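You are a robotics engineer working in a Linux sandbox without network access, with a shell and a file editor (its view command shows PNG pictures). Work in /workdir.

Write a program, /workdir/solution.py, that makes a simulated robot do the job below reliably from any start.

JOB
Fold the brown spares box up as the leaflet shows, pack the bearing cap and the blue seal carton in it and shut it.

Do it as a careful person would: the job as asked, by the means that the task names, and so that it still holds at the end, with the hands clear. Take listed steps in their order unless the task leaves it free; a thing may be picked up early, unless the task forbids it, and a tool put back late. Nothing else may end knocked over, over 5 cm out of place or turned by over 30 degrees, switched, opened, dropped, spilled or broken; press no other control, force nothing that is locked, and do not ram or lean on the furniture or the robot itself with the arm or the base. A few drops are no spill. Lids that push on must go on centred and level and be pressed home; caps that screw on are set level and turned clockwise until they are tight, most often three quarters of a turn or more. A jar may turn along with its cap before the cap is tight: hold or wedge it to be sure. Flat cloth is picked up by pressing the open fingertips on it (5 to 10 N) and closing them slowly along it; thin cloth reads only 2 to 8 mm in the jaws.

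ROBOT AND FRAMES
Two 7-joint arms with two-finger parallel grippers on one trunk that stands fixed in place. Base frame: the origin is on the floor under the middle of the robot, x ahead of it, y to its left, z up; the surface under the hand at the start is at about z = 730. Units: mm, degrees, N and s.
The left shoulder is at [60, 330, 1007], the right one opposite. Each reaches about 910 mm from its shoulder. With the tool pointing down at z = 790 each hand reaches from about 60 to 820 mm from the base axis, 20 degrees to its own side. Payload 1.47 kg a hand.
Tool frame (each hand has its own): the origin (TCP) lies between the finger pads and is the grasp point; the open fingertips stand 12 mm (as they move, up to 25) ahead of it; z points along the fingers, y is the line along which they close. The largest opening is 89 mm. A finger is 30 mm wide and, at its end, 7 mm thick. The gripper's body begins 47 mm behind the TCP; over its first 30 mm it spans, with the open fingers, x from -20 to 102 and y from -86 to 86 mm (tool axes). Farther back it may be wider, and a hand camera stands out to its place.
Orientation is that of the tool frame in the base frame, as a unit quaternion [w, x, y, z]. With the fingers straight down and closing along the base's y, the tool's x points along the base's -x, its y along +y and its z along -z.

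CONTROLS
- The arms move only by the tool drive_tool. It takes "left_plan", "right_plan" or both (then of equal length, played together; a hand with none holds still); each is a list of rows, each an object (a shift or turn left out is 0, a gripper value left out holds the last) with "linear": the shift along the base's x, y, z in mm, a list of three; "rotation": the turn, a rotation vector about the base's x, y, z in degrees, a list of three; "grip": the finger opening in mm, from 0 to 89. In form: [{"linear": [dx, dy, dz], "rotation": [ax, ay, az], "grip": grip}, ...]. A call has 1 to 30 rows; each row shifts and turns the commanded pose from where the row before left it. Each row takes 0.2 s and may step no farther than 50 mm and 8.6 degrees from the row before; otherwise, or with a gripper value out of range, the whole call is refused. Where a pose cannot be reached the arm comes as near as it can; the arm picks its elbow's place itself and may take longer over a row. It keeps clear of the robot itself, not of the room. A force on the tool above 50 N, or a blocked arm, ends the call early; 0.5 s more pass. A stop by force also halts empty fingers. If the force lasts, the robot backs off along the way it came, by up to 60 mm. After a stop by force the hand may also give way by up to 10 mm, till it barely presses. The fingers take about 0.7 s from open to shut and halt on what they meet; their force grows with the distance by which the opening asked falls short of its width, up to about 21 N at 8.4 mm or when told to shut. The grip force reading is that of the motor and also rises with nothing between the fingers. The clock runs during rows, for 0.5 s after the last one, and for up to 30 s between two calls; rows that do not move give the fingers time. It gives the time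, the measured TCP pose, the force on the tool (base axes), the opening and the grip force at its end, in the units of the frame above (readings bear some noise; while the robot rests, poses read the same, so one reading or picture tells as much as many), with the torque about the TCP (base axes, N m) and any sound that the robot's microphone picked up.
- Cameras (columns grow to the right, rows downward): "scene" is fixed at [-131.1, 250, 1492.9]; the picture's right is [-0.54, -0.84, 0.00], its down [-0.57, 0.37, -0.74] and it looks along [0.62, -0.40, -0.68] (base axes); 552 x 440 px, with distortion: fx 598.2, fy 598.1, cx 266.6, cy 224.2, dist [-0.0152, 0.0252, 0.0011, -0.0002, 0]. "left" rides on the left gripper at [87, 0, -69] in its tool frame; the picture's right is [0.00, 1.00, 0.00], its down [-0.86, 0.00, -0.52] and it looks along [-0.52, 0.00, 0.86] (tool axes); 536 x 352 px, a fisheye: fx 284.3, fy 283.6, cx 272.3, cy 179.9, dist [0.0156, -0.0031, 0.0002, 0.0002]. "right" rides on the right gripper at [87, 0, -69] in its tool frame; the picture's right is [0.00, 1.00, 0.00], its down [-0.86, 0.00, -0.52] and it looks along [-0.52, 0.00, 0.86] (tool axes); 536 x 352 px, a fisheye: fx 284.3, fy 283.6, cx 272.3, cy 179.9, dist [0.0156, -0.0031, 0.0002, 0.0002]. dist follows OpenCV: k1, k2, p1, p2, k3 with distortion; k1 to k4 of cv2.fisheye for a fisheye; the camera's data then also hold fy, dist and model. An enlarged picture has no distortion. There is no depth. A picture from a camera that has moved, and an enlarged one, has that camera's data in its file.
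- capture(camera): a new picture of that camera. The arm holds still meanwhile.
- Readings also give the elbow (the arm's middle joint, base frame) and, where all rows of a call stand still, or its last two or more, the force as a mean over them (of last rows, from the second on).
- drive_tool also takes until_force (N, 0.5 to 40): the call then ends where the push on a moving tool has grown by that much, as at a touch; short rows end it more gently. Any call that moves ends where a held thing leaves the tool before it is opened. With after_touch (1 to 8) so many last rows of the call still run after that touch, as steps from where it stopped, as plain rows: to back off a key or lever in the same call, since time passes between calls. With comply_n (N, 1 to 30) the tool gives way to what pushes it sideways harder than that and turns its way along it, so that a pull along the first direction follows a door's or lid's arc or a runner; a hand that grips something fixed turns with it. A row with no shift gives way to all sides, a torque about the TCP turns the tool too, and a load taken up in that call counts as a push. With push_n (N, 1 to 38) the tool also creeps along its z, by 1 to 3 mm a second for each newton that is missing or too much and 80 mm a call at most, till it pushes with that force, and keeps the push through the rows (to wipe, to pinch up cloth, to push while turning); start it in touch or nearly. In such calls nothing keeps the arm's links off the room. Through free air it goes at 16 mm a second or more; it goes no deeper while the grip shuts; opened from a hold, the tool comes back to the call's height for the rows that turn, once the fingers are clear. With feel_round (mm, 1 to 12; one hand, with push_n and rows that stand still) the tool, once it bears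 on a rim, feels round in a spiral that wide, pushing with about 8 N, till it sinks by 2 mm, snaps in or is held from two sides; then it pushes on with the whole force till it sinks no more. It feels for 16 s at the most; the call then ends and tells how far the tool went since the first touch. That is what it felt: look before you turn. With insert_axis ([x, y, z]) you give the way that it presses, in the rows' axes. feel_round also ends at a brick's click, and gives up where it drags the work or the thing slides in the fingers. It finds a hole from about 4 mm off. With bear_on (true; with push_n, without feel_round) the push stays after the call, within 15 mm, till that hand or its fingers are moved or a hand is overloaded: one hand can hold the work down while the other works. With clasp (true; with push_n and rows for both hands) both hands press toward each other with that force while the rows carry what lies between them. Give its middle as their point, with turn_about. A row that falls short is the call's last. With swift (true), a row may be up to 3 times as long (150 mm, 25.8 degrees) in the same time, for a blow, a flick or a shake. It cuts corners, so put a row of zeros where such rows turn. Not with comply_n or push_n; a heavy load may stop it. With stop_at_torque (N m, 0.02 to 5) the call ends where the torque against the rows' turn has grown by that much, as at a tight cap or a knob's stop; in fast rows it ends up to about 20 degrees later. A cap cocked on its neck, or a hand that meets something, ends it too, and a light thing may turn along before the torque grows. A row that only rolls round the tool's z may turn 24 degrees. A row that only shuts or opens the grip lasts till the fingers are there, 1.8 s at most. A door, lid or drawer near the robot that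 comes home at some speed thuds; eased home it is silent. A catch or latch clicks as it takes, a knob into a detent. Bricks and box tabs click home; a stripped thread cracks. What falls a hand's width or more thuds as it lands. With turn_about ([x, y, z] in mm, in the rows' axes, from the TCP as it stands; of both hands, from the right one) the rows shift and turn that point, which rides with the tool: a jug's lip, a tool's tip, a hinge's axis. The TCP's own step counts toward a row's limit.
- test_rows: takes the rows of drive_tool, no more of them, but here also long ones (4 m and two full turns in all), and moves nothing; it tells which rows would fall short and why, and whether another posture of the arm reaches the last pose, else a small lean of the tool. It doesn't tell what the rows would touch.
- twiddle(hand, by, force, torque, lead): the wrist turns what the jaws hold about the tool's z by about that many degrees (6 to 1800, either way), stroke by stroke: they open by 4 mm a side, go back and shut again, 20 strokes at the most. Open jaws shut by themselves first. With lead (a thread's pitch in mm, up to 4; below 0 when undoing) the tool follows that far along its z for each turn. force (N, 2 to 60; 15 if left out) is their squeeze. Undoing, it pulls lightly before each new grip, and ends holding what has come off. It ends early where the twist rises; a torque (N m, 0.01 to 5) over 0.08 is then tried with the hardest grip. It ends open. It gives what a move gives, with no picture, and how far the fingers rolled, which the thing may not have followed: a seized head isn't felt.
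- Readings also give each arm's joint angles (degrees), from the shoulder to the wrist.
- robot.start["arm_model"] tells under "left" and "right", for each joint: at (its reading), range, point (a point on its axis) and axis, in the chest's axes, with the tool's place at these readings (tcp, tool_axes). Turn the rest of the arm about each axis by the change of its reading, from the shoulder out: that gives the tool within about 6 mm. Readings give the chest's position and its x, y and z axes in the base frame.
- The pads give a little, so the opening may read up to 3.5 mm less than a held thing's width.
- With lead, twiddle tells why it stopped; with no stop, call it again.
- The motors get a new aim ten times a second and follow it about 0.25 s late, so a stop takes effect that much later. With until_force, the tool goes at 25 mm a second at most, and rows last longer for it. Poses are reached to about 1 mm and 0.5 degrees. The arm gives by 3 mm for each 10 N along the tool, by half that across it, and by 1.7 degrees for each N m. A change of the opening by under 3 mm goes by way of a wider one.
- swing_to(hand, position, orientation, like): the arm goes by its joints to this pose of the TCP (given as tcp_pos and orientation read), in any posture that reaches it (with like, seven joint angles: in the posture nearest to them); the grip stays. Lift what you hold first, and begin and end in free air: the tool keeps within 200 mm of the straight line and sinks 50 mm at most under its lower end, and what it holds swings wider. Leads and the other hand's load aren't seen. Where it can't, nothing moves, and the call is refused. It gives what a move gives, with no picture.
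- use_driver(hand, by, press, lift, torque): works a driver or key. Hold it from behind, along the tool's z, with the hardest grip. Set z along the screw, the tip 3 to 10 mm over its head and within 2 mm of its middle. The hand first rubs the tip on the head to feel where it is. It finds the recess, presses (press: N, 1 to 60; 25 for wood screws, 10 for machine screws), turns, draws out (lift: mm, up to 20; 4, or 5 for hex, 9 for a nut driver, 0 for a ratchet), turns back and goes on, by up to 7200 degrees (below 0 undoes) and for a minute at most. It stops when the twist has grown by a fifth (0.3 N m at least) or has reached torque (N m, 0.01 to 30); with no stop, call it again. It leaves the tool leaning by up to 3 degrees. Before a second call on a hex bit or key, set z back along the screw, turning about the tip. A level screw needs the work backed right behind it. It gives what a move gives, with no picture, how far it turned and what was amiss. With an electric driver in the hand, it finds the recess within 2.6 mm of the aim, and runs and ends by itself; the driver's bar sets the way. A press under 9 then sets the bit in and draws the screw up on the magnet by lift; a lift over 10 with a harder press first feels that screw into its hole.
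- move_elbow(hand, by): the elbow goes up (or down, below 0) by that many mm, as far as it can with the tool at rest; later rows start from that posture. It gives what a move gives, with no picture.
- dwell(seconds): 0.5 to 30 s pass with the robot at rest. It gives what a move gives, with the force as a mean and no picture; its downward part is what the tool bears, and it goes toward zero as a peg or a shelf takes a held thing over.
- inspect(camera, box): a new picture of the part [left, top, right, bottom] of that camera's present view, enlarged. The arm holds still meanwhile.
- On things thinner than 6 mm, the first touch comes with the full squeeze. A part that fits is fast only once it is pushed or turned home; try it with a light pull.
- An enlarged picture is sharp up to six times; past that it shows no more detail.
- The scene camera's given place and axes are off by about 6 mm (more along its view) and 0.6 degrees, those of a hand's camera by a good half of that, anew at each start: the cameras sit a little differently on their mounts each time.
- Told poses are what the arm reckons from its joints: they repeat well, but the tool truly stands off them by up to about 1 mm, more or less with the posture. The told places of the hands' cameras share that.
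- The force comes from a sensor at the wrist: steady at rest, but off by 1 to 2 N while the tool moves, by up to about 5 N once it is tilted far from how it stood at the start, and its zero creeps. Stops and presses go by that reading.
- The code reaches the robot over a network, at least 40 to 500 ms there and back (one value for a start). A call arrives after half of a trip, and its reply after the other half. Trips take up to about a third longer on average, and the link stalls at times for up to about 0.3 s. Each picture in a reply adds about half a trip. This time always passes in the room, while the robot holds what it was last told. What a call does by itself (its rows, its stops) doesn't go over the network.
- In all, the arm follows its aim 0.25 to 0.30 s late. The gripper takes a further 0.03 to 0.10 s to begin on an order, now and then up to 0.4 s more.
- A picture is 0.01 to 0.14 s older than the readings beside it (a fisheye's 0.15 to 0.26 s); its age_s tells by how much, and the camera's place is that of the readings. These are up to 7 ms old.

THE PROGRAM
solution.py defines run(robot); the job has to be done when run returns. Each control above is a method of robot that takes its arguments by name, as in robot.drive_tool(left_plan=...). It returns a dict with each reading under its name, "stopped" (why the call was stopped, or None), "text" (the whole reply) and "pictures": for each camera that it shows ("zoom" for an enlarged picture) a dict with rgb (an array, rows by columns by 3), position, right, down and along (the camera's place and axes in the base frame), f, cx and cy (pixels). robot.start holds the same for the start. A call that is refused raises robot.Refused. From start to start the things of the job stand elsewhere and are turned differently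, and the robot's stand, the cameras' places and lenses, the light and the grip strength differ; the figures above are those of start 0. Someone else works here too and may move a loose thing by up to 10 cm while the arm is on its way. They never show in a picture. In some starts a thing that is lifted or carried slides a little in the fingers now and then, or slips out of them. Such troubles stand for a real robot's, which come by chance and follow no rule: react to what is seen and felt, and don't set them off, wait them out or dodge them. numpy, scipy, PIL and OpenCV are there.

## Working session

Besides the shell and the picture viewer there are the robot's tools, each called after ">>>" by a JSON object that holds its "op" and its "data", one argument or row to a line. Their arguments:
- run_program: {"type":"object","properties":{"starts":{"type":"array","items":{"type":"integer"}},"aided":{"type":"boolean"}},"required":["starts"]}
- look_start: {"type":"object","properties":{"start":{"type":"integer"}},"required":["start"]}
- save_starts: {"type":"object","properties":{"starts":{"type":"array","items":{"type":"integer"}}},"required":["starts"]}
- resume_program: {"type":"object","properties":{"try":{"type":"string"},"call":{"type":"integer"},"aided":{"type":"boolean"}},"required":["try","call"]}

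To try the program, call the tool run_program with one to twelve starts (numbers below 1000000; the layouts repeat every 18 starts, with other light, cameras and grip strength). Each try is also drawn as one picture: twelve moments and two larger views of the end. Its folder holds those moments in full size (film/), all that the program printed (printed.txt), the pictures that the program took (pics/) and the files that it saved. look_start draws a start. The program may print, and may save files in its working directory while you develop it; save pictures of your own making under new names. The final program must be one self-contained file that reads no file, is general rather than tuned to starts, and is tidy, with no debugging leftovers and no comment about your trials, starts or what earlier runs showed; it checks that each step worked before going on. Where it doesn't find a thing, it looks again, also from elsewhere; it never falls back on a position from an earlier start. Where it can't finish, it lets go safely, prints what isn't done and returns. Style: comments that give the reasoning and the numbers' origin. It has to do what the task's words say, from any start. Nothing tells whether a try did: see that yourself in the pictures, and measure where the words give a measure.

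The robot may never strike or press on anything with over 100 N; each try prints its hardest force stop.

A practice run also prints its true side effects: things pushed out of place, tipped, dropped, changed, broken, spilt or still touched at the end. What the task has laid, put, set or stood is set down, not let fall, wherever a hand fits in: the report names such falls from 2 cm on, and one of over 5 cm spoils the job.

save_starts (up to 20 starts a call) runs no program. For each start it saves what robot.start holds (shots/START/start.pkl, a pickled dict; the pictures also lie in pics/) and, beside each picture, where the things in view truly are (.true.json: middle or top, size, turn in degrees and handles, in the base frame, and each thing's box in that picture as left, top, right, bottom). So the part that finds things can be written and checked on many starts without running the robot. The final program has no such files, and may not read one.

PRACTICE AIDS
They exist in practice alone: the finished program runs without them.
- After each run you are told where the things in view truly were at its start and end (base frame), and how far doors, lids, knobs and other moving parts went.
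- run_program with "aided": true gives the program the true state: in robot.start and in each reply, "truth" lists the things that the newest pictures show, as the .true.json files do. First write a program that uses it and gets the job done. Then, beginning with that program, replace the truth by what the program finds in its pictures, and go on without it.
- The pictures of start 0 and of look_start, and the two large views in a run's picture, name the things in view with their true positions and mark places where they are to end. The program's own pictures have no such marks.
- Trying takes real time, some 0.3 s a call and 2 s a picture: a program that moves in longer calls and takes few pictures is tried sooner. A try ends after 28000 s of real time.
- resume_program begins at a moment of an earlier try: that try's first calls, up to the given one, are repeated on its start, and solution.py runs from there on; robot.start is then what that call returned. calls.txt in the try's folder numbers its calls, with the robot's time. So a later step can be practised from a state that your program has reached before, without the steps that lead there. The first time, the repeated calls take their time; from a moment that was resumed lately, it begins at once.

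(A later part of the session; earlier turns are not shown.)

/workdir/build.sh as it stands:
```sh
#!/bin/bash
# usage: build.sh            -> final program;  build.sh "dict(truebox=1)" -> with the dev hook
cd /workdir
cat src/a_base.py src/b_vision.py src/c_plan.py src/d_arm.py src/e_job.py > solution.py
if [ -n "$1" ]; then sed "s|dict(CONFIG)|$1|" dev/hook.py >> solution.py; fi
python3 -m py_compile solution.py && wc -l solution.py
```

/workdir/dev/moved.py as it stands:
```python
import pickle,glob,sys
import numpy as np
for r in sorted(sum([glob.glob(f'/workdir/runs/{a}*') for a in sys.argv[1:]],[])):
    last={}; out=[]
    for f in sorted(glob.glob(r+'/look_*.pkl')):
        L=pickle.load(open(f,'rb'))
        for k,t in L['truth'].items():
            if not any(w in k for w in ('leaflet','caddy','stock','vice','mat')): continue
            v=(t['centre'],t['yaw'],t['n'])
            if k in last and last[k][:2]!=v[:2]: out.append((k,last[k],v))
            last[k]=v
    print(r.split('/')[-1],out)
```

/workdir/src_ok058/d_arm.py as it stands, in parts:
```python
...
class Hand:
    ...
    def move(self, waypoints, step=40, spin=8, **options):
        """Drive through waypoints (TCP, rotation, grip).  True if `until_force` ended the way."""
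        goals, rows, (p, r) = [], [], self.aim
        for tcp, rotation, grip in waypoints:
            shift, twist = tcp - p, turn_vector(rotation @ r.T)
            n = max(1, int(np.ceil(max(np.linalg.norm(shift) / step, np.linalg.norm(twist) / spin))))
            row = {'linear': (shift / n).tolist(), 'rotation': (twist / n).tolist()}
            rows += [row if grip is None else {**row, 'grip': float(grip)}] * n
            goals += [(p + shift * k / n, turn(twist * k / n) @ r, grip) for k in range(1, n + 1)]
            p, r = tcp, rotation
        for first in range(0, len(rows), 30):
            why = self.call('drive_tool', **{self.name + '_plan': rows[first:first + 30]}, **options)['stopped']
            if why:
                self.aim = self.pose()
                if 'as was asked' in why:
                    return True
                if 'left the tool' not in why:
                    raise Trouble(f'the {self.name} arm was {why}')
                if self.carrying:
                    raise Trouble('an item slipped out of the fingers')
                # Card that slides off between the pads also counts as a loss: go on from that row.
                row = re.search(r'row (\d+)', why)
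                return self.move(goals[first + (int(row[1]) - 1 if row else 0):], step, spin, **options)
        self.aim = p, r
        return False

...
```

>>> {"op": "run_program", "data": {
  "starts": [28,24,20,26],
  "aided": true
}}

```text
start 28: the program ran to its end; ended at 742 s after 347 calls; force stops 0; side effects: none; picture: runs/059_start28/film.png
truly, at the start (base frame, mm): brown spares box middle [487.0, -113.0, 731.0], turned -170.0 degrees; bearing cap middle [611.0, 147.0, 742.0], turned 136.0 degrees; brown spares box inside top [488.0, -114.0, 733.0], turned -170.0 degrees; blue seal carton middle [368.0, 161.0, 741.0], turned 124.0 degrees; brown spares box right side middle [362.0, -135.0, 731.0], turned to 0.0 degrees (shut 90.0, open 0.0); brown spares box back wall middle [507.0, -223.0, 731.0], turned to -0.0 degrees (shut 90.0, open 0.0); brown spares box right back ear middle [382.0, -245.0, 731.0], turned to 0.0 degrees (shut 90.0, open 0.0); brown spares box front wall middle [467.0, -2.0, 731.0], turned to -0.0 degrees (shut 90.0, open 0.0); brown spares box right front ear middle [342.0, -25.0, 731.0], turned to -0.0 degrees (shut 90.0, open 0.0); brown spares box inner wall middle [457.0, 54.0, 731.0], turned to -0.0 degrees (shut 90.0, open 0.0); brown spares box wall top middle [462.0, 26.0, 731.0], turned to -0.0 degrees (shut 90.0, open 0.0); brown spares box lid middle [526.0, -328.0, 731.0], turned to 0.0 degrees (shut 90.0, open 0.0); brown spares box left side middle [612.0, -90.0, 731.0], turned to 0.0 degrees (shut 90.0, open 0.0); brown spares box right lid wing middle [412.0, -353.0, 731.0], turned to 0.0 degrees (shut 90.0, open 0.0); brown spares box left back ear middle [632.0, -200.0,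 731.0], turned to 0.0 degrees (shut 90.0, open 0.0); brown spares box left front ear middle [592.0, 21.0, 731.0], turned to -0.0 degrees (shut 90.0, open 0.0)
truly, at the end (base frame, mm): brown spares box wall top middle [432.0, -76.0, 783.0], turned to 81.9 degrees (shut 90.0, open 0.0); brown spares box back wall middle [452.0, -246.0, 757.0], turned to 87.5 degrees (shut 90.0, open 0.0); brown spares box lid flap middle [433.0, -84.0, 764.0], turned to 88.1 degrees (shut 90.0, open 0.0); brown spares box front wall middle [431.0, -73.0, 757.0], turned to 89.5 degrees (shut 90.0, open 0.0); leaflet middle [772.0, -393.0, 863.0], turned -91.0 degrees; brown spares box inner wall middle [432.0, -80.0, 758.0], turned to 97.3 degrees (shut 90.0, open 0.0); brown spares box lid middle [442.0, -166.0, 784.0], turned to 91.5 degrees (shut 90.0, open 0.0); brown spares box left lid wing middle [536.0, -151.0, 764.0], turned to 96.2 degrees (shut 90.0, open 0.0); brown spares box right side middle [341.0, -171.0, 757.0], turned to 89.8 degrees (shut 90.0, open 0.0); brown spares box left side middle [542.0, -147.0, 757.0], turned to 90.1 degrees (shut 90.0, open 0.0)
truly, parts that move: brown spares box right side turns from 90 (shut) to 0 (open) degrees: 0 at the start, 0 to 153.7 on the way, 89.8 at the end; brown spares box back wall turns from 90 (shut) to 0 (open) degrees: -0 at the start, -0.1 to 90.5 on the way, 87.5 at the end; brown spares box right back ear turns from 90 (shut) to 0 (open) degrees: 0 at the start, -55.3 to 153.7 on the way, 89.4 at the end; brown spares box front wall turns from 90 (shut) to 0 (open) degrees: -0 at the start, -0 to 90.5 on the way, 89.5 at the end; brown spares box right front ear turns from 90 (shut) to 0 (open) degrees: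 -0 at the start, -55.3 to 156.1 on the way, 89.6 at the end; brown spares box inner wall turns from 90 (shut) to 0 (open) degrees: -0 at the start, -0 to 108.9 on the way, 97.3 at the end; brown spares box wall top turns from 90 (shut) to 0 (open) degrees: -0 at the start, -0 to 97.1 on the way, 81.9 at the end; brown spares box lid turns from 90 (shut) to 0 (open) degrees: 0 at the start, -0.2 to 91.9 on the way, 91.5 at the end
The box is folded, packed and shut.

start 24: the program ran to its end; ended at 835 s after 440 calls; force stops 2, the hardest at 50 N; side effects: none; picture: runs/059_start24/film.png
truly, at the start (base frame, mm): brown spares box middle [417.0, -201.0, 731.0], turned 154.0 degrees; bearing cap middle [450.0, 87.0, 742.0], turned 171.0 degrees; brown spares box inside top [417.0, -202.0, 733.0], turned 154.0 degrees; blue seal carton middle [295.0, 138.0, 741.0], turned -139.0 degrees; brown spares box front wall middle [466.0, -99.0, 731.0], turned to -0.0 degrees (shut 90.0, open 0.0); brown spares box back wall middle [369.0, -302.0, 731.0], turned to -0.0 degrees (shut 90.0, open 0.0); brown spares box right side middle [303.0, -145.0, 731.0], turned to 0.0 degrees (shut 90.0, open 0.0); brown spares box left side middle [532.0, -256.0, 731.0], turned to 0.0 degrees (shut 90.0, open 0.0); brown spares box wall top middle [479.0, -73.0, 731.0], turned to -0.0 degrees (shut 90.0, open 0.0); brown spares box inner wall middle [491.0, -48.0, 731.0], turned to -0.0 degrees (shut 90.0, open 0.0); brown spares box right front ear middle [352.0, -44.0, 731.0], turned to -0.0 degrees (shut 90.0, open 0.0); gauge caddy middle [390.0, 395.0, 748.0], turned -90.0 degrees; brown spares box left front ear middle [581.0, -154.0, 731.0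], turned to -0.0 degrees (shut 90.0, open 0.0); brown spares box right back ear middle [255.0, -246.0, 731.0], turned to 0.0 degrees (shut 90.0, open 0.0); brown spares box left back ear middle [483.0, -356.0, 731.0], turned to 0.0 degrees (shut 90.0, open 0.0); brown spares box lid middle [322.0, -398.0, 731.0], turned to 0.0 degrees (shut 90.0, open 0.0)
truly, at the end (base frame, mm): leaflet middle [713.0, -405.0, 863.0], turned -102.0 degrees; brown spares box wall top middle [441.0, -65.0, 783.0], turned to 81.5 degrees (shut 90.0, open 0.0); brown spares box back wall middle [462.0, -235.0, 757.0], turned to 87.5 degrees (shut 90.0, open 0.0); brown spares box lid flap middle [442.0, -74.0, 764.0], turned to 87.9 degrees (shut 90.0, open 0.0); brown spares box front wall middle [440.0, -62.0, 757.0], turned to 89.5 degrees (shut 90.0, open 0.0); brown spares box inner wall middle [441.0, -69.0, 758.0], turned to 97.6 degrees (shut 90.0, open 0.0); brown spares box lid middle [452.0, -155.0, 784.0], turned to 91.7 degrees (shut 90.0, open 0.0); brown spares box left lid wing middle [546.0, -140.0, 764.0], turned to 95.0 degrees (shut 90.0, open 0.0); brown spares box right lid wing middle [357.0, -164.0, 764.0], turned to 95.3 degrees (shut 90.0, open 0.0); brown spares box left side middle [552.0, -136.0, 757.0], turned to 90.1 degrees (shut 90.0, open 0.0); brown spares box right side middle [350.0, -161.0, 757.0], turned to 90.0 degrees (shut 90.0, open 0.0)
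truly, parts that move: brown spares box front wall turns from 90 (shut) to 0 (open) degrees: -0 at the start, -0 to 90.5 on the way, 89.5 at the end; brown spares box back wall turns from 90 (shut) to 0 (open) degrees: -0 at the start, -0.1 to 90.5 on the way, 87.5 at the end; brown spares box right side turns from 90 (shut) to 0 (open) degrees: 0 at the start, 0 to 153.9 on the way, 90 at the end; brown spares box left side turns from 90 (shut) to 0 (open) degrees: 0 at the start, 0 to 157 on the way, 90.1 at the end; brown spares box wall top turns from 90 (shut) to 0 (open) degrees: -0 at the start, -0 to 97.4 on the way, 81.5 at the end; brown spares box inner wall turns from 90 (shut) to 0 (open) degrees: -0 at the start, -0 to 108.5 on the way, 97.6 at the end; brown spares box right front ear turns from 90 (shut) to 0 (open) degrees: -0 at the start, -55.8 to 152.9 on the way, 89.6 at the end; brown spares box left front ear turns from 90 (shut) to 0 (open) degrees: -0 at the start, -65.9 to 159.4 on the way, 89.6 at the end
Trying again: the right arm was stopped in row 18 (right hand): the arm was blocked (arm near the robot's body); the commanded pose is now the measured one
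Trying again: the panel slid off the finger
The box is folded, packed and shut.

start 20: the program ran to its end; ended at 764 s after 414 calls; force stops 0; side effects: none; picture: runs/059_start20/film.png
truly, at the start (base frame, mm): brown spares box middle [635.0, -262.0, 731.0], turned -174.0 degrees; bearing cap middle [608.0, -2.0, 742.0], turned 86.0 degrees; brown spares box inside top [635.0, -264.0, 733.0], turned -174.0 degrees; blue seal carton middle [569.0, 83.0, 741.0], turned -101.0 degrees; brown spares box right side middle [509.0, -275.0, 731.0], turned to 0.0 degrees (shut 90.0, open 0.0); brown spares box right back ear middle [520.0, -386.0, 731.0], turned to 0.0 degrees (shut 90.0, open 0.0); brown spares box right front ear middle [498.0, -163.0, 731.0], turned to -0.0 degrees (shut 90.0, open 0.0); brown spares box right lid wing middle [540.0, -495.0, 731.0], turned to 0.0 degrees (shut 90.0, open 0.0); brown spares box back wall middle [646.0, -374.0, 731.0], turned to -0.0 degrees (shut 90.0, open 0.0); brown spares box front wall middle [624.0, -151.0, 731.0], turned to -0.0 degrees (shut 90.0, open 0.0); gauge caddy middle [590.0, 345.0, 748.0], turned -90.0 degrees; brown spares box wall top middle [622.0, -122.0, 731.0], turned to -0.0 degrees (shut 90.0, open 0.0); brown spares box inner wall middle [619.0, -94.0, 731.0], turned to -0.0 degrees (shut 90.0, open 0.0); brown spares box lid middle [656.0, -481.0, 731.0], turned to 0.0 degrees (shut 90.0, open 0.0)
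truly, at the end (base frame, mm): brown spares box wall top middle [504.0, -107.0, 783.0], turned to 81.9 degrees (shut 90.0, open 0.0); brown spares box front wall middle [503.0, -103.0, 757.0], turned to 89.5 degrees (shut 90.0, open 0.0); brown spares box lid flap middle [504.0, -115.0, 764.0], turned to 88.1 degrees (shut 90.0, open 0.0); brown spares box inner wall middle [504.0, -110.0, 758.0], turned to 97.2 degrees (shut 90.0, open 0.0); brown spares box lid middle [509.0, -197.0, 784.0], turned to 91.5 degrees (shut 90.0, open 0.0); brown spares box left lid wing middle [604.0, -188.0, 764.0], turned to 94.8 degrees (shut 90.0, open 0.0); brown spares box right lid wing middle [414.0, -200.0, 764.0], turned to 95.4 degrees (shut 90.0, open 0.0); brown spares box left side middle [610.0, -184.0, 757.0], turned to 90.7 degrees (shut 90.0, open 0.0); brown spares box right side middle [408.0, -196.0, 757.0], turned to 90.0 degrees (shut 90.0, open 0.0); brown spares box back wall middle [514.0, -278.0, 757.0], turned to 87.5 degrees (shut 90.0, open 0.0); gauge caddy middle [590.0, 345.0, 748.0], turned -90.0 degrees
truly, parts that move: brown spares box right side turns from 90 (shut) to 0 (open) degrees: 0 at the start, 0 to 152.9 on the way, 90 at the end; brown spares box right back ear turns from 90 (shut) to 0 (open) degrees: 0 at the start, -52.4 to 154.8 on the way, 90 at the end; brown spares box right front ear turns from 90 (shut) to 0 (open) degrees: -0 at the start, -52.5 to 153.8 on the way, 89.6 at the end; brown spares box right lid wing turns from 90 (shut) to 0 (open) degrees: 0 at the start, 0 to 165.4 on the way, 95.4 at the end; brown spares box back wall turns from 90 (shut) to 0 (open) degrees: -0 at the start, -0.3 to 90.5 on the way, 87.5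 at the end; brown spares box front wall turns from 90 (shut) to 0 (open) degrees: -0 at the start, -0 to 90.5 on the way, 89.5 at the end; brown spares box wall top turns from 90 (shut) to 0 (open) degrees: -0 at the start, -0 to 97.6 on the way, 81.9 at the end; brown spares box inner wall turns from 90 (shut) to 0 (open) degrees: -0 at the start, -0 to 109.2 on the way, 97.2 at the end
The box is folded, packed and shut.

start 26: the program ran to its end; ended at 642 s after 356 calls; force stops 0; side effects: none; picture: runs/059_start26/film.png
truly, at the start (base frame, mm): brown spares box middle [497.0, -330.0, 731.0], turned 166.0 degrees; bearing cap middle [537.0, 137.0, 742.0], turned -169.0 degrees; brown spares box inside top [496.0, -331.0, 733.0], turned 166.0 degrees; blue seal carton middle [450.0, -36.0, 741.0], turned 121.0 degrees; brown spares box inner wall middle [539.0, -165.0, 731.0], turned to -0.0 degrees (shut 90.0, open 0.0); brown spares box right side middle [373.0, -298.0, 731.0], turned to 0.0 degrees (shut 90.0, open 0.0); brown spares box right front ear middle [401.0, -189.0, 731.0], turned to -0.0 degrees (shut 90.0, open 0.0); brown spares box wall top middle [532.0, -193.0, 731.0], turned to -0.0 degrees (shut 90.0, open 0.0); gauge caddy middle [490.0, 345.0, 748.0], turned -90.0 degrees; brown spares box front wall middle [524.0, -221.0, 731.0], turned to -0.0 degrees (shut 90.0, open 0.0); brown spares box right back ear middle [346.0, -406.0, 731.0], turned to 0.0 degrees (shut 90.0, open 0.0); brown spares box back wall middle [469.0, -438.0, 731.0], turned to -0.0 degrees (shut 90.0, open 0.0); brown spares box left side middle [620.0, -361.0, 731.0], turned to 0.0 degrees (shut 90.0, open 0.0); brown spares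 box left front ear middle [648.0, -252.0, 731.0], turned to -0.0 degrees (shut 90.0, open 0.0); brown spares box right lid wing middle [328.0, -516.0, 731.0], turned to 0.0 degrees (shut 90.0, open 0.0); red stock carton middle [838.0, 90.0, 750.0], turned -89.0 degrees
truly, at the end (base frame, mm): brown spares box wall top middle [459.0, -118.0, 783.0], turned to 81.9 degrees (shut 90.0, open 0.0); brown spares box front wall middle [458.0, -115.0, 757.0], turned to 89.5 degrees (shut 90.0, open 0.0); brown spares box lid flap middle [460.0, -126.0, 764.0], turned to 87.9 degrees (shut 90.0, open 0.0); brown spares box inner wall middle [459.0, -122.0, 758.0], turned to 97.3 degrees (shut 90.0, open 0.0); brown spares box lid middle [473.0, -207.0, 784.0], turned to 91.7 degrees (shut 90.0, open 0.0); brown spares box right lid wing middle [378.0, -219.0, 764.0], turned to 94.5 degrees (shut 90.0, open 0.0); brown spares box left lid wing middle [567.0, -188.0, 764.0], turned to 94.6 degrees (shut 90.0, open 0.0); brown spares box right side middle [372.0, -217.0, 757.0], turned to 89.7 degrees (shut 90.0, open 0.0); brown spares box left side middle [572.0, -184.0, 757.0], turned to 89.9 degrees (shut 90.0, open 0.0); brown spares box back wall middle [486.0, -287.0, 757.0], turned to 87.5 degrees (shut 90.0, open 0.0); gauge caddy middle [490.0, 345.0, 748.0], turned -90.0 degrees; leaflet middle [863.0, -428.0, 863.0], turned -87.0 degrees
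truly, parts that move: brown spares box inner wall turns from 90 (shut) to 0 (open) degrees: -0 at the start, -0 to 109.1 on the way, 97.3 at the end; brown spares box right side turns from 90 (shut) to 0 (open) degrees: 0 at the start, 0 to 152.6 on the way, 89.7 at the end; brown spares box right front ear turns from 90 (shut) to 0 (open) degrees: -0 at the start, -51.4 to 153.4 on the way, 89.6 at the end; brown spares box wall top turns from 90 (shut) to 0 (open) degrees: -0 at the start, -0 to 97.4 on the way, 81.9 at the end; brown spares box front wall turns from 90 (shut) to 0 (open) degrees: -0 at the start, -0 to 90.5 on the way, 89.5 at the end; brown spares box right back ear turns from 90 (shut) to 0 (open) degrees: 0 at the start, -51.3 to 151.5 on the way, 85.2 at the end; brown spares box back wall turns from 90 (shut) to 0 (open) degrees: -0 at the start, -0.3 to 90.5 on the way, 87.5 at the end; brown spares box left side turns from 90 (shut) to 0 (open) degrees: 0 at the start, 0 to 158.1 on the way, 89.9 at the end
The box is folded, packed and shut.
```

```bash
cd /workdir; ./build.sh; grep -n "STOP\|PRINT\|REFUSED\|=====" runs/059_start24/log.txt | cut -c1-260; python3 dev/moved.py 059
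```

```text
1484 solution.py
18:===== ('make_ready', ('side', 1), 47) call 30 [ 416.8 -201.6 -25.7]
43:===== ('make_ready', ('side', -1), -47) call 55 [ 418.7 -204.5 -25.9] Ls=93 LF=-36 LB=-36
61:74 141s hold.bear_down l [ 2. 38.5 8.4] F [-0.4 0.7 2.3] g0.0 o [0 0 0] | | [-3.1 0.9 -0. ] STOP stopped in row 5 (left hand): the force on the tool passed its limit at 50 N (the readings
75:89 166s fold_panel.scoop r [-114.8 -41.7 21.8] F [-3.2 0.3 -1.5] g75.1 o [ 1 -1 28] | Rs=7 | [-1.7 -1. -0.7] STOP stopped in row 18 (right hand): the arm was blocked (arm near the robot's body); the comma
76:PRINT Trying again: the right arm was stopped in row 18 (right hand): the arm was blocked (arm near the robot's body); the commanded pose is now the measured one
81:===== ('make_ready', ('side', -1), 15) call 93 [ 494.3 -178.5 -9.2] Ls=90 LF=-36 LB=-36
99:PRINT Trying again: the panel slid off the finger
105:===== ('make_ready', ('side', -1), 16) call 116 [ 492.6 -175.1 -8.2] Ls=90 LF=-36 LB=-36
112:123 240s hold.bear_down l [ 2.3 39.2 8. ] F [-0.6 0.6 3.7] g0.0 o [0 0 0] | | [ 1. -4. -1.5] STOP stopped in row 5 (left hand): the force on the tool passed its limit at 50 N (the readings
131:===== ('make_ready', ('ears', -1), -16) call 142 [ 492.4 -173.7 -6.9] Ls=90 Rs=91 LF=-36 RF=-30 LB=-36 RB=-30
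169:===== ('make_ready', ('ears', 1), 4) call 181 [ 447.5 -166.2 -9. ] Ls=84 Rs=87 LF=-36 RF=-30 LB=89 RB=86
195:===== ('make_ready', 'front', 12) call 207 [ 445. -161. -8.5] Ls=84 Rs=87 LF=90 RF=86 LB=89 RB=86
236:===== ('make_ready', 'flap', 35) call 248 [ 445.3 -161.2 -8.5] Ls=90 Rs=90 LF=90 RF=90 LB=89 RB=86 fw=90 wt=81 iw=98
262:===== ('make_ready', ('wing', 1), 8) call 275 [ 443.8 -165.5 -8.6] Ls=90 Rs=90 LF=90 RF=90 LB=89 RB=86 fw=90 wt=81 iw=98 fl=82
279:===== ('make_ready', ('wing', -1), -49) call 292 [ 444.2 -164.9 -8.5] Ls=90 Rs=90 LF=90 RF=90 LB=89 RB=86 fw=90 wt=81 iw=98 Lw=95 fl=82
318:===== ('make_ready', 'back', 46) call 332 [ 455.2 -157.6 6. ] Ls=90 Rs=90 LF=90 RF=90 LB=89 RB=86 fw=90 wt=81 iw=98 Lw=95 Rw=95 fl=82
343:===== ('pack_all', (), ()) call 357 [ 452. -153.5 7.3] Ls=90 Rs=90 LF=90 RF=90 LB=89 RB=86 fw=90 wt=81 iw=98 bw=37 lid=12 Lw=95 Rw=95 fl=81
389:===== ('shut_lid', (), ()) call 410 [ 451.1 -151.3 6.6] Ls=90 Rs=90 LF=90 RF=90 LB=89 RB=86 fw=90 wt=81 iw=98 bw=36 lid=12 Lw=95 Rw=95 fl=81
417:PRINT The box is folded, packed and shut.
059_start20 []
059_start24 [('leaflet', ([706.0, -405.0, 863.0], -104.0, 70), ([713.0, -405.0, 863.0], -102.0, 154))]
059_start26 []
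059_start28 [('leaflet', ([771.0, -393.0, 863.0], -91.0, 30), ([772.0, -393.0, 863.0], -91.0, 92))]
```

```bash
cd /workdir; sed -n 1,135p runs/059_start24/log.txt | sed 's/ \+/ /g; s/\[ /[/g' | cut -c1-190
```

```text
1 5s survey.swing l [527.6 220.9 355.5] F [1.2 0.8 0.1] g88.7 o [0 0 0] | | None
2 9s survey.swing r [527.7 -220. 355.7] F [0. -0.2 -0.1] g88.7 o [1 1 0] | | None
3 10s survey.hover l [527.2 219.3 355.4] F [1.3 0.8 0.5] g88.7 o [0 0 0] | | None
6 13s survey.hover r [527.7 -219.9 355.7] F [-0.1 0.1 0. ] g88.7 o [1 1 0] | | None
9 15s survey.hover l [414.5 219.3 344.4] F [1.3 0.6 0.5] g0.0 o [0 0 0] | | None
12 18s survey.hover r [414.3 -220.3 344.3] F [0.1 -0.2 0.1] g0.0 o [1 0 0] | | None
15 33s stand_by.hover r [-0.7 -340.7 230.2] F [-0.1 0. 0.1] g0.0 o [1 1 0] | | [-1. -2.8 -0.8]
16 36s survey.hover l [-49.2 29.1 169.7] F [0.5 0.6 0.2] g0.0 o [0 0 0] | | [-1. -2.7 -0.8]
19 40s survey.hover l [0.1 99.1 170.6] F [0.5 -0.4 0.4] g0.0 o [0 0 0] | | [-1. -2.8 -0.8]
22 43s stand_by.hover l [-1. 229.3 230.7] F [0.3 0.5 0.2] g0.0 o [0 0 0] | | [-0.9 -2.8 -0.8]
23 44s stand_by.hover l [-0.5 228.9 320. ] F [-0.2 -0.2 -0.4] g0.0 o [0 0 0] | | [-0.9 -2.8 -0.8]
24 47s stand_by.swing l [-0. 230.1 319.9] F [0.2 -0.2 0.2] g0.0 o [0 0 0] | | [-0.9 -2.8 -0.8]
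25 50s survey.hover r [-51.1 -120.2 170. ] F [-0.3 0.1 -0.2] g0.0 o [0 0 0] | | [-1. -2.8 -0.8]
28 54s survey.hover r [-0.7 -190.3 170.2] F [-0. 0.1 -0.2] g0.0 o [0 0 0] | | [-1. -2.8 -0.8]
item bearing cap [449.1 84.6 -9. ] (80, 24, 24) err [0.5 2.5 -0. ]
item seal carton [293.2 136. 40.6] (45, 45, 22) err [2.7 0.3 -0.4]
mounts [4.6 1.6 -4.5 0.1 0.2 0.2] [0.9 -0.9 -1.4 0.1 -0.2 -0.2] err [-0.2 -1. -0. ] edge [179.4 -0.2]
===== ('make_ready', ('side', 1), 47) call 30 [416.8 -201.6 -25.7]
31 59s stand_by.hover r [-1.2 -340.3 229.9] F [-0.1 0.2 0. ] g0.0 o [0 0 0] | | [-0.2 -1. -0. ]
32 61s hold.hover l [-0.3 40.7 115.9] F [-0. -0.9 0.1] g0.0 o [0 0 0] | | [-0.2 -0.9 -0. ]
33 63s make_ready.hold l [-0.4 40.6 15.1] F [0.1 -0.4 0.1] g0.0 o [0 0 0] | | [-0.2 -0.9 -0. ]
34 65s bear_down.touch l [0. 41.2 8.4] F [-0.1 -0.8 1. ] g0.0 o [0 0 0] | | [-0.4 -1. 0. ] T
35 67s hold.bear_down l [2.4 39.6 7.5] F [-8.7 5.4 29.2] g0.0 o [0 0 0] | | [-2.7 0.3 0.1]
36 69s hold.bear_down l [2.2 39.7 7.7] F [0.7 -1.7 28.9] g0.0 o [0 0 0] | | [-2.7 0.3 0.1]
37 71s locate.hover r [-1.2 -149.7 150. ] F [-0.2 0.1 -0.1] g0.0 o [0 -1 30] | | [-2.7 0.3 0.1]
located [418.7 -204.5 -25.9] err [0.3 -1.5 -0.1]
40 74s scoop.swing r [107.4 -49.1 105.4] F [0.1 -0.3 0.1] g0.0 o [1 -2 29] | | [0.2 -1.6 -0.1]
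41 76s swing.grip r [108. -47.9 113.1] F [0.1 0.2 0.1] g75.1 o [1 -2 29] | | [0.2 -1.6 -0.1]
42 77s fold_panel.scoop r [107.1 -47.8 12. ] F [-0.5 0.1 0.1] g75.1 o [1 -2 29] | | [0.2 -1.5 -0.1]
43 79s scoop.touch r [107.5 -47.7 6.2] F [-0.3 -0. 0.5] g75.1 o [1 -1 29] | | [0.2 -1.5 -0.1] T
44 80s fold_panel.scoop r [123. -47.2 7.6] F [0.2 0.1 0.3] g75.1 o [1 -2 29] | | [0.2 -1.5 -0.1]
45 82s scoop.touch r [123.4 -48. 3.3] F [-0.1 0. 0.5] g75.1 o [1 -2 29] | | [0.2 -1.5 -0.1] T
46 84s fold_panel.scoop r [114.6 -47.3 4. ] F [8. 1.2 -0.4] g76.3 o [1 -2 29] | Ls=1 | [0.3 -1.4 -0.1]
47 84s fold_panel.scoop r [114.5 -47.4 4. ] F [7.7 1.1 -0.1] g76.3 o [1 -2 30] | | [0.4 -1.4 -0. ]
48 90s fold_panel.scoop r [104.1 -44.6 37.8] F [5.7 -1.9 -1.1] g76.3 o [-2 -1 29] | Ls=34 | [2.5 -1.1 0.8]
49 95s fold.fold_panel r [52.5 -44.6 24.7] F [5.8 -1.8 12.9] g26.4 o [-1 -1 29] | Ls=144 LF=-21 LB=-21 | [2.5 -1.1 0.8]
50 96s fold_panel.wait r [52. -45. 23.6] F [5.2 -1.4 10.4] g26.4 o [-1 -1 29] | Ls=146 LF=-28 LB=-28 | [2.5 -1.1 0.8]
51 97s fold.fold_panel r [51.6 -45. 21.9] F [4.3 -3.1 17.3] g26.4 o [-1 -1 29] | Ls=149 LF=-34 LB=-33 | [2.5 -1.1 0.8]
52 99s fold_panel.wait r [48.8 -44.8 18.5] F [3.4 -0.3 9.5] g26.0 o [-1 -1 29] | Ls=155 LF=-59 LB=-59 | [2.5 -1.1 0.8]
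53 106s fold_panel.wait r [48.4 -44.9 17.3] F [3.8 -0.2 7.1] g26.0 o [-1 -1 29] | Ls=157 LF=-66 LB=-66 | [2.6 -1. 0.8]
54 109s fold.fold_panel r [101.3 -46.5 43. ] F [0.1 0.2 -0.1] g42.3 o [-1 -1 29] | Ls=93 LF=-36 LB=-36 | [2.6 -1. 0.8]
55 111s fold_panel.rise r [101.3 -46. 111.2] F [-0.1 0. -0.1] g42.3 o [-1 -1 29] | | [2.6 -1. 0.8]
===== ('make_ready', ('side', -1), -47) call 55 [418.7 -204.5 -25.9] Ls=93 LF=-36 LB=-36
56 113s let_go.rise l [-8.9 46.7 8.4] F [1. -1.1 1.5] g0.0 o [0 0 0] | | [6.8 -5. 0.3]
57 114s let_go.rise l [-9.1 47. 22.3] F [-0.1 -0.6 0. ] g0.0 o [0 0 0] | | [6.8 -5. 0.3]
58 115s let_go.rise l [-9.2 47.4 109.2] F [0.3 -0.6 0.1] g0.0 o [0 0 0] | | [6.8 -5. 0.3]
59 116s stand_by.rise l [-8.9 47. 130.4] F [-0.2 -0.8 0.4] g0.0 o [0 0 0] | | [6.9 -4.9 0.5]
60 118s stand_by.hover l [-15.6 278.2 230.1] F [0.4 -0.2 0.3] g0.0 o [0 0 0] | | [6.9 -4.9 0.5]
61 120s locate.hover r [0. -150.3 148.9] F [-0. 0.1 -0.3] g0.0 o [0 0 0] | | [6.9 -4.9 0.5]
located [414.1 -198.3 -26.6] err [0. -1.4 -0.1]
64 124s make_ready.slide_box r [102.9 -19.7 20.6] F [-0. 0.1 0. ] g44.0 o [0 0 0] | | [0. -1.4 -0.1]
65 125s slide_box.grip r [102.5 -20.2 19. ] F [0.1 -0. 0.1] g2.7 o [0 0 0] | Ls=90 | [-0.9 -1.5 0.1]
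66 128s make_ready.slide_box r [161.5 67.3 19.1] F [0. -0.3 -0.1] g2.7 o [0 0 0] | | [-72.7 -36.9 -17.6]
67 129s slide_box.grip r [102.5 -20.1 20.4] F [0. -0.1 -0.1] g44.0 o [0 0 0] | | [-0.6 -1.5 0. ]
68 130s slide_box.rise r [102.6 -20.4 110.8] F [0. -0.1 0.1] g44.0 o [0 0 0] | | [-0.6 -1.5 0. ]
69 131s stand_by.rise r [102.9 -20.8 130.8] F [0.6 -0.3 -0.1] g44.0 o [0 0 0] | | [-0.6 -1.5 0. ]
70 134s stand_by.hover r [-0.6 -339.6 229. ] F [-0.1 0.2 0. ] g0.0 o [0 0 0] | | [-0.8 -1.7 0. ]
71 136s hold.hover l [-1. 40.9 115.8] F [0.3 -0.7 0.7] g0.0 o [0 0 0] | | [-0.6 -1.6 -0.1]
72 137s make_ready.hold l [-0.1 40.3 15.8] F [0.4 -0.6 0.6] g0.0 o [0 0 0] | | [-0.6 -1.6 -0.1]
73 139s bear_down.touch l [-0.3 40.7 8.2] F [0.1 -0.7 1.3] g0.0 o [0 0 0] | | [-0.7 -1.4 -0. ] T
74 141s hold.bear_down l [2. 38.5 8.4] F [-0.4 0.7 2.3] g0.0 o [0 0 0] | | [-3.1 0.9 -0. ] STOP stopped in row 5 (left hand): the force on the tool passed its limit at 50 N (the readings
75 142s hold.bear_down l [3.7 37.2 7.6] F [-8.9 7.5 29.5] g0.0 o [0 0 0] | | [-4.5 2. -0. ]
76 144s hold.bear_down l [3.6 37.1 7.7] F [1.4 -2.7 27.7] g0.0 o [0 0 0] | | [-4.5 2. -0. ]
77 146s hold.bear_down l [3.5 37.1 7.7] F [0.7 -1.6 27.1] g0.0 o [0 0 0] | | [-4.5 2. -0. ]
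78 148s locate.hover r [-1.4 -150.1 148.9] F [0.2 -0.1 0.1] g0.0 o [1 -2 27] | | [-4.4 2.1 -0. ]
located [494.3 -178.5 -9.2] err [-0.3 -1.3 -0.2]
81 152s scoop.swing r [-108. -48.3 105.2] F [-0. -0.6 0. ] g0.0 o [1 -2 27] | | [-0.3 -1.3 -0.2]
82 153s swing.grip r [-108.8 -48. 113.5] F [-0.1 -0.1 0.1] g74.8 o [1 -2 27] | | [-0.3 -1.3 -0.2]
83 155s fold_panel.scoop r [-107.7 -48. 12.9] F [-0.1 -0.1 0.1] g74.8 o [0 -2 27] | | [-0.3 -1.3 -0.2]
84 156s scoop.touch r [-107.8 -48.2 6.1] F [0.1 -0.2 0.5] g74.8 o [0 -1 27] | | [-0.3 -1.3 -0.2] T
85 158s fold_panel.scoop r [-123.4 -47.7 7. ] F [-0. 0.1 0.1] g74.8 o [0 -2 27] | | [-0.3 -1.3 -0.2]
86 159s scoop.touch r [-122.5 -48.1 3.3] F [-0.2 -0.9 1.7] g74.8 o [0 -1 28] | | [-0.3 -1.3 -0.2] T
87 161s fold_panel.scoop r [-114.2 -47.2 3.2] F [-7.6 -0.5 6.7] g76.8 o [1 -2 27] | | [-0.3 -1.3 -0.2]
88 162s fold_panel.scoop r [-114.2 -47.1 3.2] F [-7.6 -0.8 6.6] g76.8 o [1 -2 27] | | [-0.3 -1.3 -0.2]
89 166s fold_panel.scoop r [-114.8 -41.7 21.8] F [-3.2 0.3 -1.5] g75.1 o [1 -1 28] | Rs=7 | [-1.7 -1. -0.7] STOP stopped in row 18 (right hand): the arm was blocked (arm near the robot's bod
PRINT Trying again: the right arm was stopped in row 18 (right hand): the arm was blocked (arm near the robot's body); the commanded pose is now the measured one
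90 170s get_clear.rise r [-111.2 -41.3 137.2] F [-0.1 -0.2 -0.2] g74.8 o [1 -1 29] | Rs=1 | [-1.7 -1. -0.7]
91 171s get_clear.rise l [-7.1 46.6 8.1] F [1.3 -0.3 3.8] g0.0 o [0 0 0] | | [3.3 -5.8 -1.2]
92 172s get_clear.rise l [-7.9 47.1 21.8] F [0.3 -0.5 0.5] g0.0 o [0 0 0] | | [3.4 -6. -1.2]
93 174s get_clear.rise l [-8.1 46.8 130.1] F [0.4 -0.5 0.1] g0.0 o [0 0 0] | | [3.4 -6. -1.2]
===== ('make_ready', ('side', -1), 15) call 93 [494.3 -178.5 -9.2] Ls=90 LF=-36 LB=-36
94 177s stand_by.hover r [3.1 -340.6 230.2] F [-0.1 -0.2 0.3] g0.0 o [0 0 0] | | [3.3 -6. -1.2]
95 178s stand_by.hover r [2.2 -339.7 320.3] F [0.1 0. 0.1] g0.0 o [1 -1 0] | | [3.3 -6. -1.3]
96 183s stand_by.swing r [-0.3 -340.1 320.1] F [0. -0.1 0.1] g0.0 o [0 0 0] | | [3.3 -6. -1.3]
97 184s hold.hover l [-0.4 40.3 115. ] F [0.4 -0.5 0.4] g0.0 o [0 0 0] | | [3.3 -6. -1.3]
98 185s make_ready.hold l [0.3 41. 15.1] F [0.3 -0.6 0.5] g0.0 o [0 0 0] | | [3.3 -6. -1.3]
99 187s bear_down.touch l [0.1 40.5 8.3] F [0.2 -0.4 1.4] g0.0 o [0 0 0] | | [3.2 -5.7 -1.2] T
100 189s hold.bear_down l [1.7 39.2 7.5] F [-8.4 7.9 28.8] g0.0 o [0 0 0] | | [2.1 -4.3 -1.3]
101 191s hold.bear_down l [1.7 39.2 7.7] F [0.8 -1.9 28.9] g0.0 o [0 0 0] | | [2.1 -4.3 -1.3]
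102 193s locate.hover r [-0.2 -150.3 149.2] F [-0.2 -0.1 -0.3] g0.0 o [1 -2 28] | | [2.1 -4.4 -1.2]
located [492.6 -175.1 -8.2] err [-0.1 -1.3 -0.2]
105 197s scoop.swing r [-108.1 -48. 105.9] F [0. -0.3 0.2] g0.0 o [1 -2 29] | | [-0.1 -1.3 -0.2]
106 198s swing.grip r [-108.7 -47.6 112.8] F [0. -0.1 0. ] g74.8 o [1 -2 29] | | [-0.1 -1.3 -0.2]
107 204s fold_panel.scoop r [-126.3 -48.1 11.7] F [0. -0.1 0.2] g74.8 o [0 -2 29] | | [-0.1 -1.3 -0.2]
108 207s fold_panel.scoop r [-101.5 -43.6 37.7] F [0.1 -0.6 0. ] g74.8 o [3 -3 27] | Rs=0 | [-2.4 -1.3 -1.1]
109 211s fold.fold_panel r [-48.2 -45.6 17.2] F [-0.1 -0.2 0.2] g25.2 o [3 -3 27] | | [-2.4 -1.3 -1.1]
110 213s fold_panel.wait r [-48.3 -45.8 17.5] F [-0.1 -0.2 0.1] g25.2 o [3 -2 28] | | [-2.4 -1.3 -1.1]
111 221s fold_panel.wait r [-48.3 -45.8 17.5] F [-0.2 -0.1 0.2] g25.2 o [3 -2 28] | | [-2.4 -1.4 -1.1]
PRINT Trying again: the panel slid off the finger
112 222s get_clear.grip r [-48.6 -45.7 18.8] F [0. 0. 0.2] g41.1 o [3 -2 28] | | [-2.4 -1.4 -1.1]
113 223s get_clear.rise r [-49. -45.3 130.7] F [0. -0.2 -0.1] g41.1 o [2 -2 28] | | [-2.4 -1.4 -1.1]
114 224s get_clear.rise l [-2.2 43.2 8.4] F [1.4 -1.2 2.7] g0.0 o [0 0 0] | | [3. -5.7 -1.6]
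115 226s get_clear.rise l [-2.9 43. 20.6] F [0.4 -0.6 0.7] g0.0 o [0 0 0] | | [3.2 -5.9 -1.4]
116 227s get_clear.rise l [-2.9 43.6 130.8] F [0.3 -0.9 0.6] g0.0 o [0 0 0] | | [3.2 -5.9 -1.4]
===== ('make_ready', ('side', -1), 16) call 116 [492.6 -175.1 -8.2] Ls=90 LF=-36 LB=-36
117 229s stand_by.hover r [0.7 -340.1 230. ] F [0.1 0.1 0. ] g0.0 o [0 -1 1] | | [3.3 -6. -1.5]
118 231s stand_by.hover r [1. -339.9 321.2] F [-0.2 -0.2 0.2] g0.0 o [0 0 1] | | [3.3 -5.9 -1.5]
119 233s stand_by.swing r [0.3 -339.9 320. ] F [0.1 0. -0.3] g0.0 o [1 -1 1] | | [3.3 -5.9 -1.5]
120 234s hold.hover l [-0.2 41.1 116.2] F [0.6 -0.6 0.6] g0.0 o [0 0 0] | | [3.3 -5.9 -1.5]
121 236s make_ready.hold l [-0. 40.4 16.2] F [0.5 -0.5 0.8] g0.0 o [0 0 0] | | [3.3 -5.9 -1.5]
122 238s bear_down.touch l [0.3 40.7 8.2] F [0.6 -0.5 1.6] g0.0 o [0 0 0] | | [3.1 -5.7 -1.4] T
123 240s hold.bear_down l [2.3 39.2 8. ] F [-0.6 0.6 3.7] g0.0 o [0 0 0] | | [1. -4. -1.5] STOP stopped in row 5 (left hand): the force on the tool passed its limit at 50 N (the readings
124 241s hold.bear_down l [3.5 37.8 7.5] F [-8.1 7. 28.1] g0.0 o [0 0 0] | | [-0.2 -2.3 -1.5]
125 243s hold.bear_down l [3.4 37.7 7.7] F [0.2 -0.7 29.3] g0.0 o [0 0 0] | | [-0.2 -2.3 -1.5]
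126 245s locate.hover r [-0.9 -150.1 149.9] F [0.2 -0.5 0.1] g0.0 o [0 -1 28] | | [-0.2 -2.3 -1.4]
located [492.4 -173.7 -6.9] err [-0.5 -0.9 -0.2]
129 249s scoop.swing r [-108.2 -48.5 105.3] F [-0.2 -0.4 -0.1] g0.0 o [0 -1 29] | | [-0.5 -0.9 -0.2]
130 250s swing.grip r [-108.7 -47.8 113.3] F [-0.1 -0.3 0. ] g75.1 o [0 -1 29] | | [-0.5 -0.9 -0.2]
131 255s fold_panel.scoop r [-107.8 -47.7 12.5] F [-0.2 -0.2 0.4] g75.1 o [0 -1 29] | | [-0.5 -0.9 -0.2]
132 257s scoop.touch r [-107.5 -47.3 6.3] F [-0.1 -0.3 1. ] g75.1 o [0 -1 29] | | [-0.5 -0.9 -0.2] T
133 258s fold_panel.scoop r [-122.5 -48.5 6.5] F [0. -0.2 0.3] g75.1 o [1 -1 27] | | [-0.5 -0.9 -0.2]
134 260s scoop.touch r [-123.5 -47.8 3.2] F [-0.4 0.1 0.7] g75.1 o [1 -2 27] | | [-0.5 -0.9 -0.2] T
135 261s fold_panel.scoop r [-113.7 -48. 3. ] F [-8.4 -1.2 6. ] g77.2 o [1 -2 27] | | [-0.5 -0.9 -0.2]
136 262s fold_panel.scoop r [-113.8 -47.9 3. ] F [-8.3 -1.5 6.1] g77.2 o [1 -2 27] | | [-0.5 -0.9 -0.2]
137 268s fold_panel.scoop r [-105.7 -44.3 36.9] F [-9.3 -0.9 1.4] g77.2 o [2 -2 26] | Rs=33 | [-1.2 -1. -0.3]
138 272s fold.fold_panel r [-49.6 -46.4 24.9] F [-10.7 -2.8 17.6] g26.9 o [3 -2 27] | Rs=146 RF=-23 RB=-23 | [-2.5 -1.1 -0.7]
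139 273s fold_panel.wait r [-48.1 -46.2 21.6] F [-5.9 -1.4 9.3] g26.0 o [3 -2 28] | Rs=152 RF=-48 RB=-48 | [-2.5 -1.1 -0.7]
140 281s fold_panel.wait r [-47.7 -46.2 20.4] F [-4.5 -0.8 6.8] g25.7 o [3 -2 28] | Rs=154 RF=-56 RB=-56 | [-2.5 -1.1 -0.7]
141 284s fold.fold_panel r [-101.3 -45.9 44.3] F [-0.3 0.2 0.3] g41.1 o [3 -2 27] | Rs=91 RF=-30 RB=-30 | [-2.4 -1.3 -0.7]
142 285s fold_panel.rise r [-100.8 -46.5 110.6] F [-0.2 -0.2 0.1] g41.1 o [3 -2 28] | | [-2.4 -1.3 -0.7]
===== ('make_ready', ('ears', -1), -16) call 142 [492.4 -173.7 -6.9] Ls=90 Rs=91 LF=-36 RF=-30 LB=-36 RB=-30
143 287s let_go.rise l [-1.9 42.9 8.4] F [0.8 -0.7 1.8] g0.0 o [0 0 0] | | [2.7 -5.5 -1.2]
144 288s let_go.rise l [-2.8 43.2 21.1] F [0.4 -0.5 0.5] g0.0 o [0 0 0] | | [2.7 -5.5 -1.2]
145 290s let_go.rise l [-2.2 44.1 110.6] F [0.4 -0.2 0.3] g0.0 o [0 0 0] | | [2.7 -5.5 -1.2]
146 290s stand_by.rise l [-2.2 43.5 129.2] F [1. -0.8 0.8] g0.0 o [0 0 0] | | [2.7 -5.5 -1.2]
```

```bash
cd /workdir; sed -n 40,135p runs/059_start24/joints.txt | sed 's/ \+/ /g; s/\[ /[/g; s/drive_tool/d/' | paste -sd'|' | cut -c1-5000; ls runs/059_start24 runs/059_start24/film | head -80 | paste -sd' '
```

```text
40 swing_to r [-69 30 80 125 -37 61 144]|41 d r [-69 30 81 126 -37 61 144]|42 d r [-55 38 62 127 -50 51 152]|43 d r [-54 39 61 127 -51 50 153]|44 d r [-53 40 59 124 -50 51 152]|45 d r [-52 40 59 124 -51 51 152]|46 d r [-52 39 59 126 -51 50 153]|47 d r [-52 39 59 126 -51 50 153]|48 d r [-65 48 67 120 -33 58 142]|49 d r [-68 27 74 143 -47 38 160]|50 dwell r [-68 28 74 143 -47 38 160]|51 d r [-68 27 73 143 -48 38 160]|52 dwell r [-67 28 72 143 -48 37 160]|53 dwell r [-67 28 72 143 -48 37 160]|54 d r [-59 45 67 116 -34 66 143]|55 d r [-64 40 75 114 -28 73 141]|56 d l [5 49 46 110 -34 22 129]|57 d l [4 47 47 110 -32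 23 129]|58 d l [-4 40 58 110 -26 33 127]|59 d l [-5 38 60 109 -24 35 126]|60 d l [-21 25 63 96 -23 73 108]|61 d r [-124 52 127 153 -42 70 140]|62 dwell r [-124 52 127 153 -42 70 140]|63 capture r |64 d r [-52 31 60 132 -43 41 156]|65 d r [-52 31 60 132 -43 41 156]|66 d r [-35 46 54 108 -47 52 142]|67 d r [-35 46 54 108 -47 52 142]|68 d r [-40 38 63 106 -39 62 137]|69 d r [-41 36 65 105 -37 64 136]|70 d r [-121 42 112 123 -40 79 86]|71 d l [-3 38 52 107 -27 31 139]|72 d l [4 48 42 106 -36 20 143]|73 d l [5 48 41 106 -36 19 143]|74 d l [6 48 40 106 -36 19 143]|75 d l [6 48 39 106 -36 18 144]|76 d l [6 48 38 107 -36 15 144]|77 d l [6 48 38 107 -36 16 144]|78 d r [-102 26 107 134 -31 58 114]|79 dwell r [-102 27 108 134 -31 58 114]|80 capture r |81 swing_to r [-87 36 113 148 -47 60 164]|82 d r [-87 36 113 148 -47 60 164]|83 d r [-55 16 73 152 -44 32 161]|84 d r [-52 18 69 151 -47 31 163]|85 d r [-53 12 72 155 -41 27 160]|86 d r [-50 13 68 155 -43 27 162]|87 d r [-48 15 65 152 -44 29 161]|88 d r [-48 15 65 152 -44 29 161]|89 d r [-45 2 55 171 -27 -14 130]|90 d r [58 -42 -47 166 -48 31 145]|91 d l [6 47 39 108 -35 17 143]|92 d l [4 46 41 109 -34 19 142]|93 d l [-4 36 53 108 -25 31 138]|94 d r [62 -44 -70 121 -41 80 87]|95 d r [63 -41 -63 108 -36 92 84]|96 swing_to r [-127 31 119 110 -27 87 76]|97 d l [-2 39 51 105 -26 31 138]|98 d l [6 48 40 105 -33 20 141]|99 d l [6 49 39 105 -33 20 141]|100 d l [7 48 38 105 -33 19 142]|101 d l [7 48 38 106 -34 16 142]|102 d r [-114 15 116 135 -17 54 103]|103 dwell r [-114 15 116 135 -17 53 103]|104 capture r |105 swing_to r [-87 37 113 148 -47 60 163]|106 d r [-87 37 113 148 -47 60 163]|107 d r [-61 15 80 155 -45 30 163]|108 d r [-18 -5 40 171 -5 -8 122]|109 d r [-32 13 47 144 -21 29 130]|110 dwell r [-32 13 47 144 -20 29 130]|111 dwell r [-32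 13 47 144 -20 29 130]|112 d r [-32 13 47 144 -20 29 130]|113 d r [-36 -12 52 140 13 48 106]|114 d l [6 47 39 107 -32 18 141]|115 d l [5 46 40 108 -31 19 140]|116 d l [-4 36 53 107 -24 32 137]|117 d r [-48 -10 21 124 4 65 50]|118 d r [-47 -11 20 110 4 80 50]|119 swing_to r [-124 32 118 109 -28 88 77]|120 d l [-2 37 50 107 -25 30 139]|121 d l [6 46 39 107 -32 19 142]|122 d l [7 47 38 107 -32 18 142]|123 d l [8 47 37 107 -32 17 142]|124 d l [9 47 36 106 -32 16 142]|125 d l [9 47 36 108 -33 14 143]|126 d r [-110 17 114 134 -19 54 104]|127 dwell r [-111 17 114 134 -19 54 104]|128 capture r |129 swing_to r [-87 36 113 148 -47 60 162]|130 d r [-87 37 113 148 -47 60 162]|131 d r [-58 19 75 152 -49 33 163]|132 d r [-54 20 71 151 -51 32 164]|133 d r [-56 15 74 155 -46 29 161]|134 d r [-54 16 71 154 -47 28 162]|135 d r [-50 18 68 152 -48 30 161]
runs/059_start24: calls.txt film film.png joints.txt log.txt look_0005.pkl look_0008.pkl look_0011.pkl look_0014.pkl look_0018.pkl look_0021.pkl look_0027.pkl look_0030.pkl look_0039.pkl look_0063.pkl look_0080.pkl look_0104.pkl look_0128.pkl look_0154.pkl look_0171.pkl look_0197.pkl look_0211.pkl look_0261.pkl look_0278.pkl look_0302.pkl look_0318.pkl look_0345.pkl look_0363.pkl look_0367.pkl look_0371.pkl look_0385.pkl look_0388.pkl look_0392.pkl look_0396.pkl look_0410.pkl look_0413.pkl look_0437.pkl pics printed.txt solution.py state_116.pkl state_142.pkl state_181.pkl state_207.pkl state_248.pkl state_275.pkl state_292.pkl state_30.pkl state_332.pkl state_357.pkl state_410.pkl state_55.pkl state_93.pkl  runs/059_start24/film: 00_0s.png 01_40s.png 02_77s.png 03_106s.png 04_153s.png 05_193s.png 06_273s.png 07_340s.png 08_471s.png 09_586s.png 10_771s.png 11_835s.png
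```

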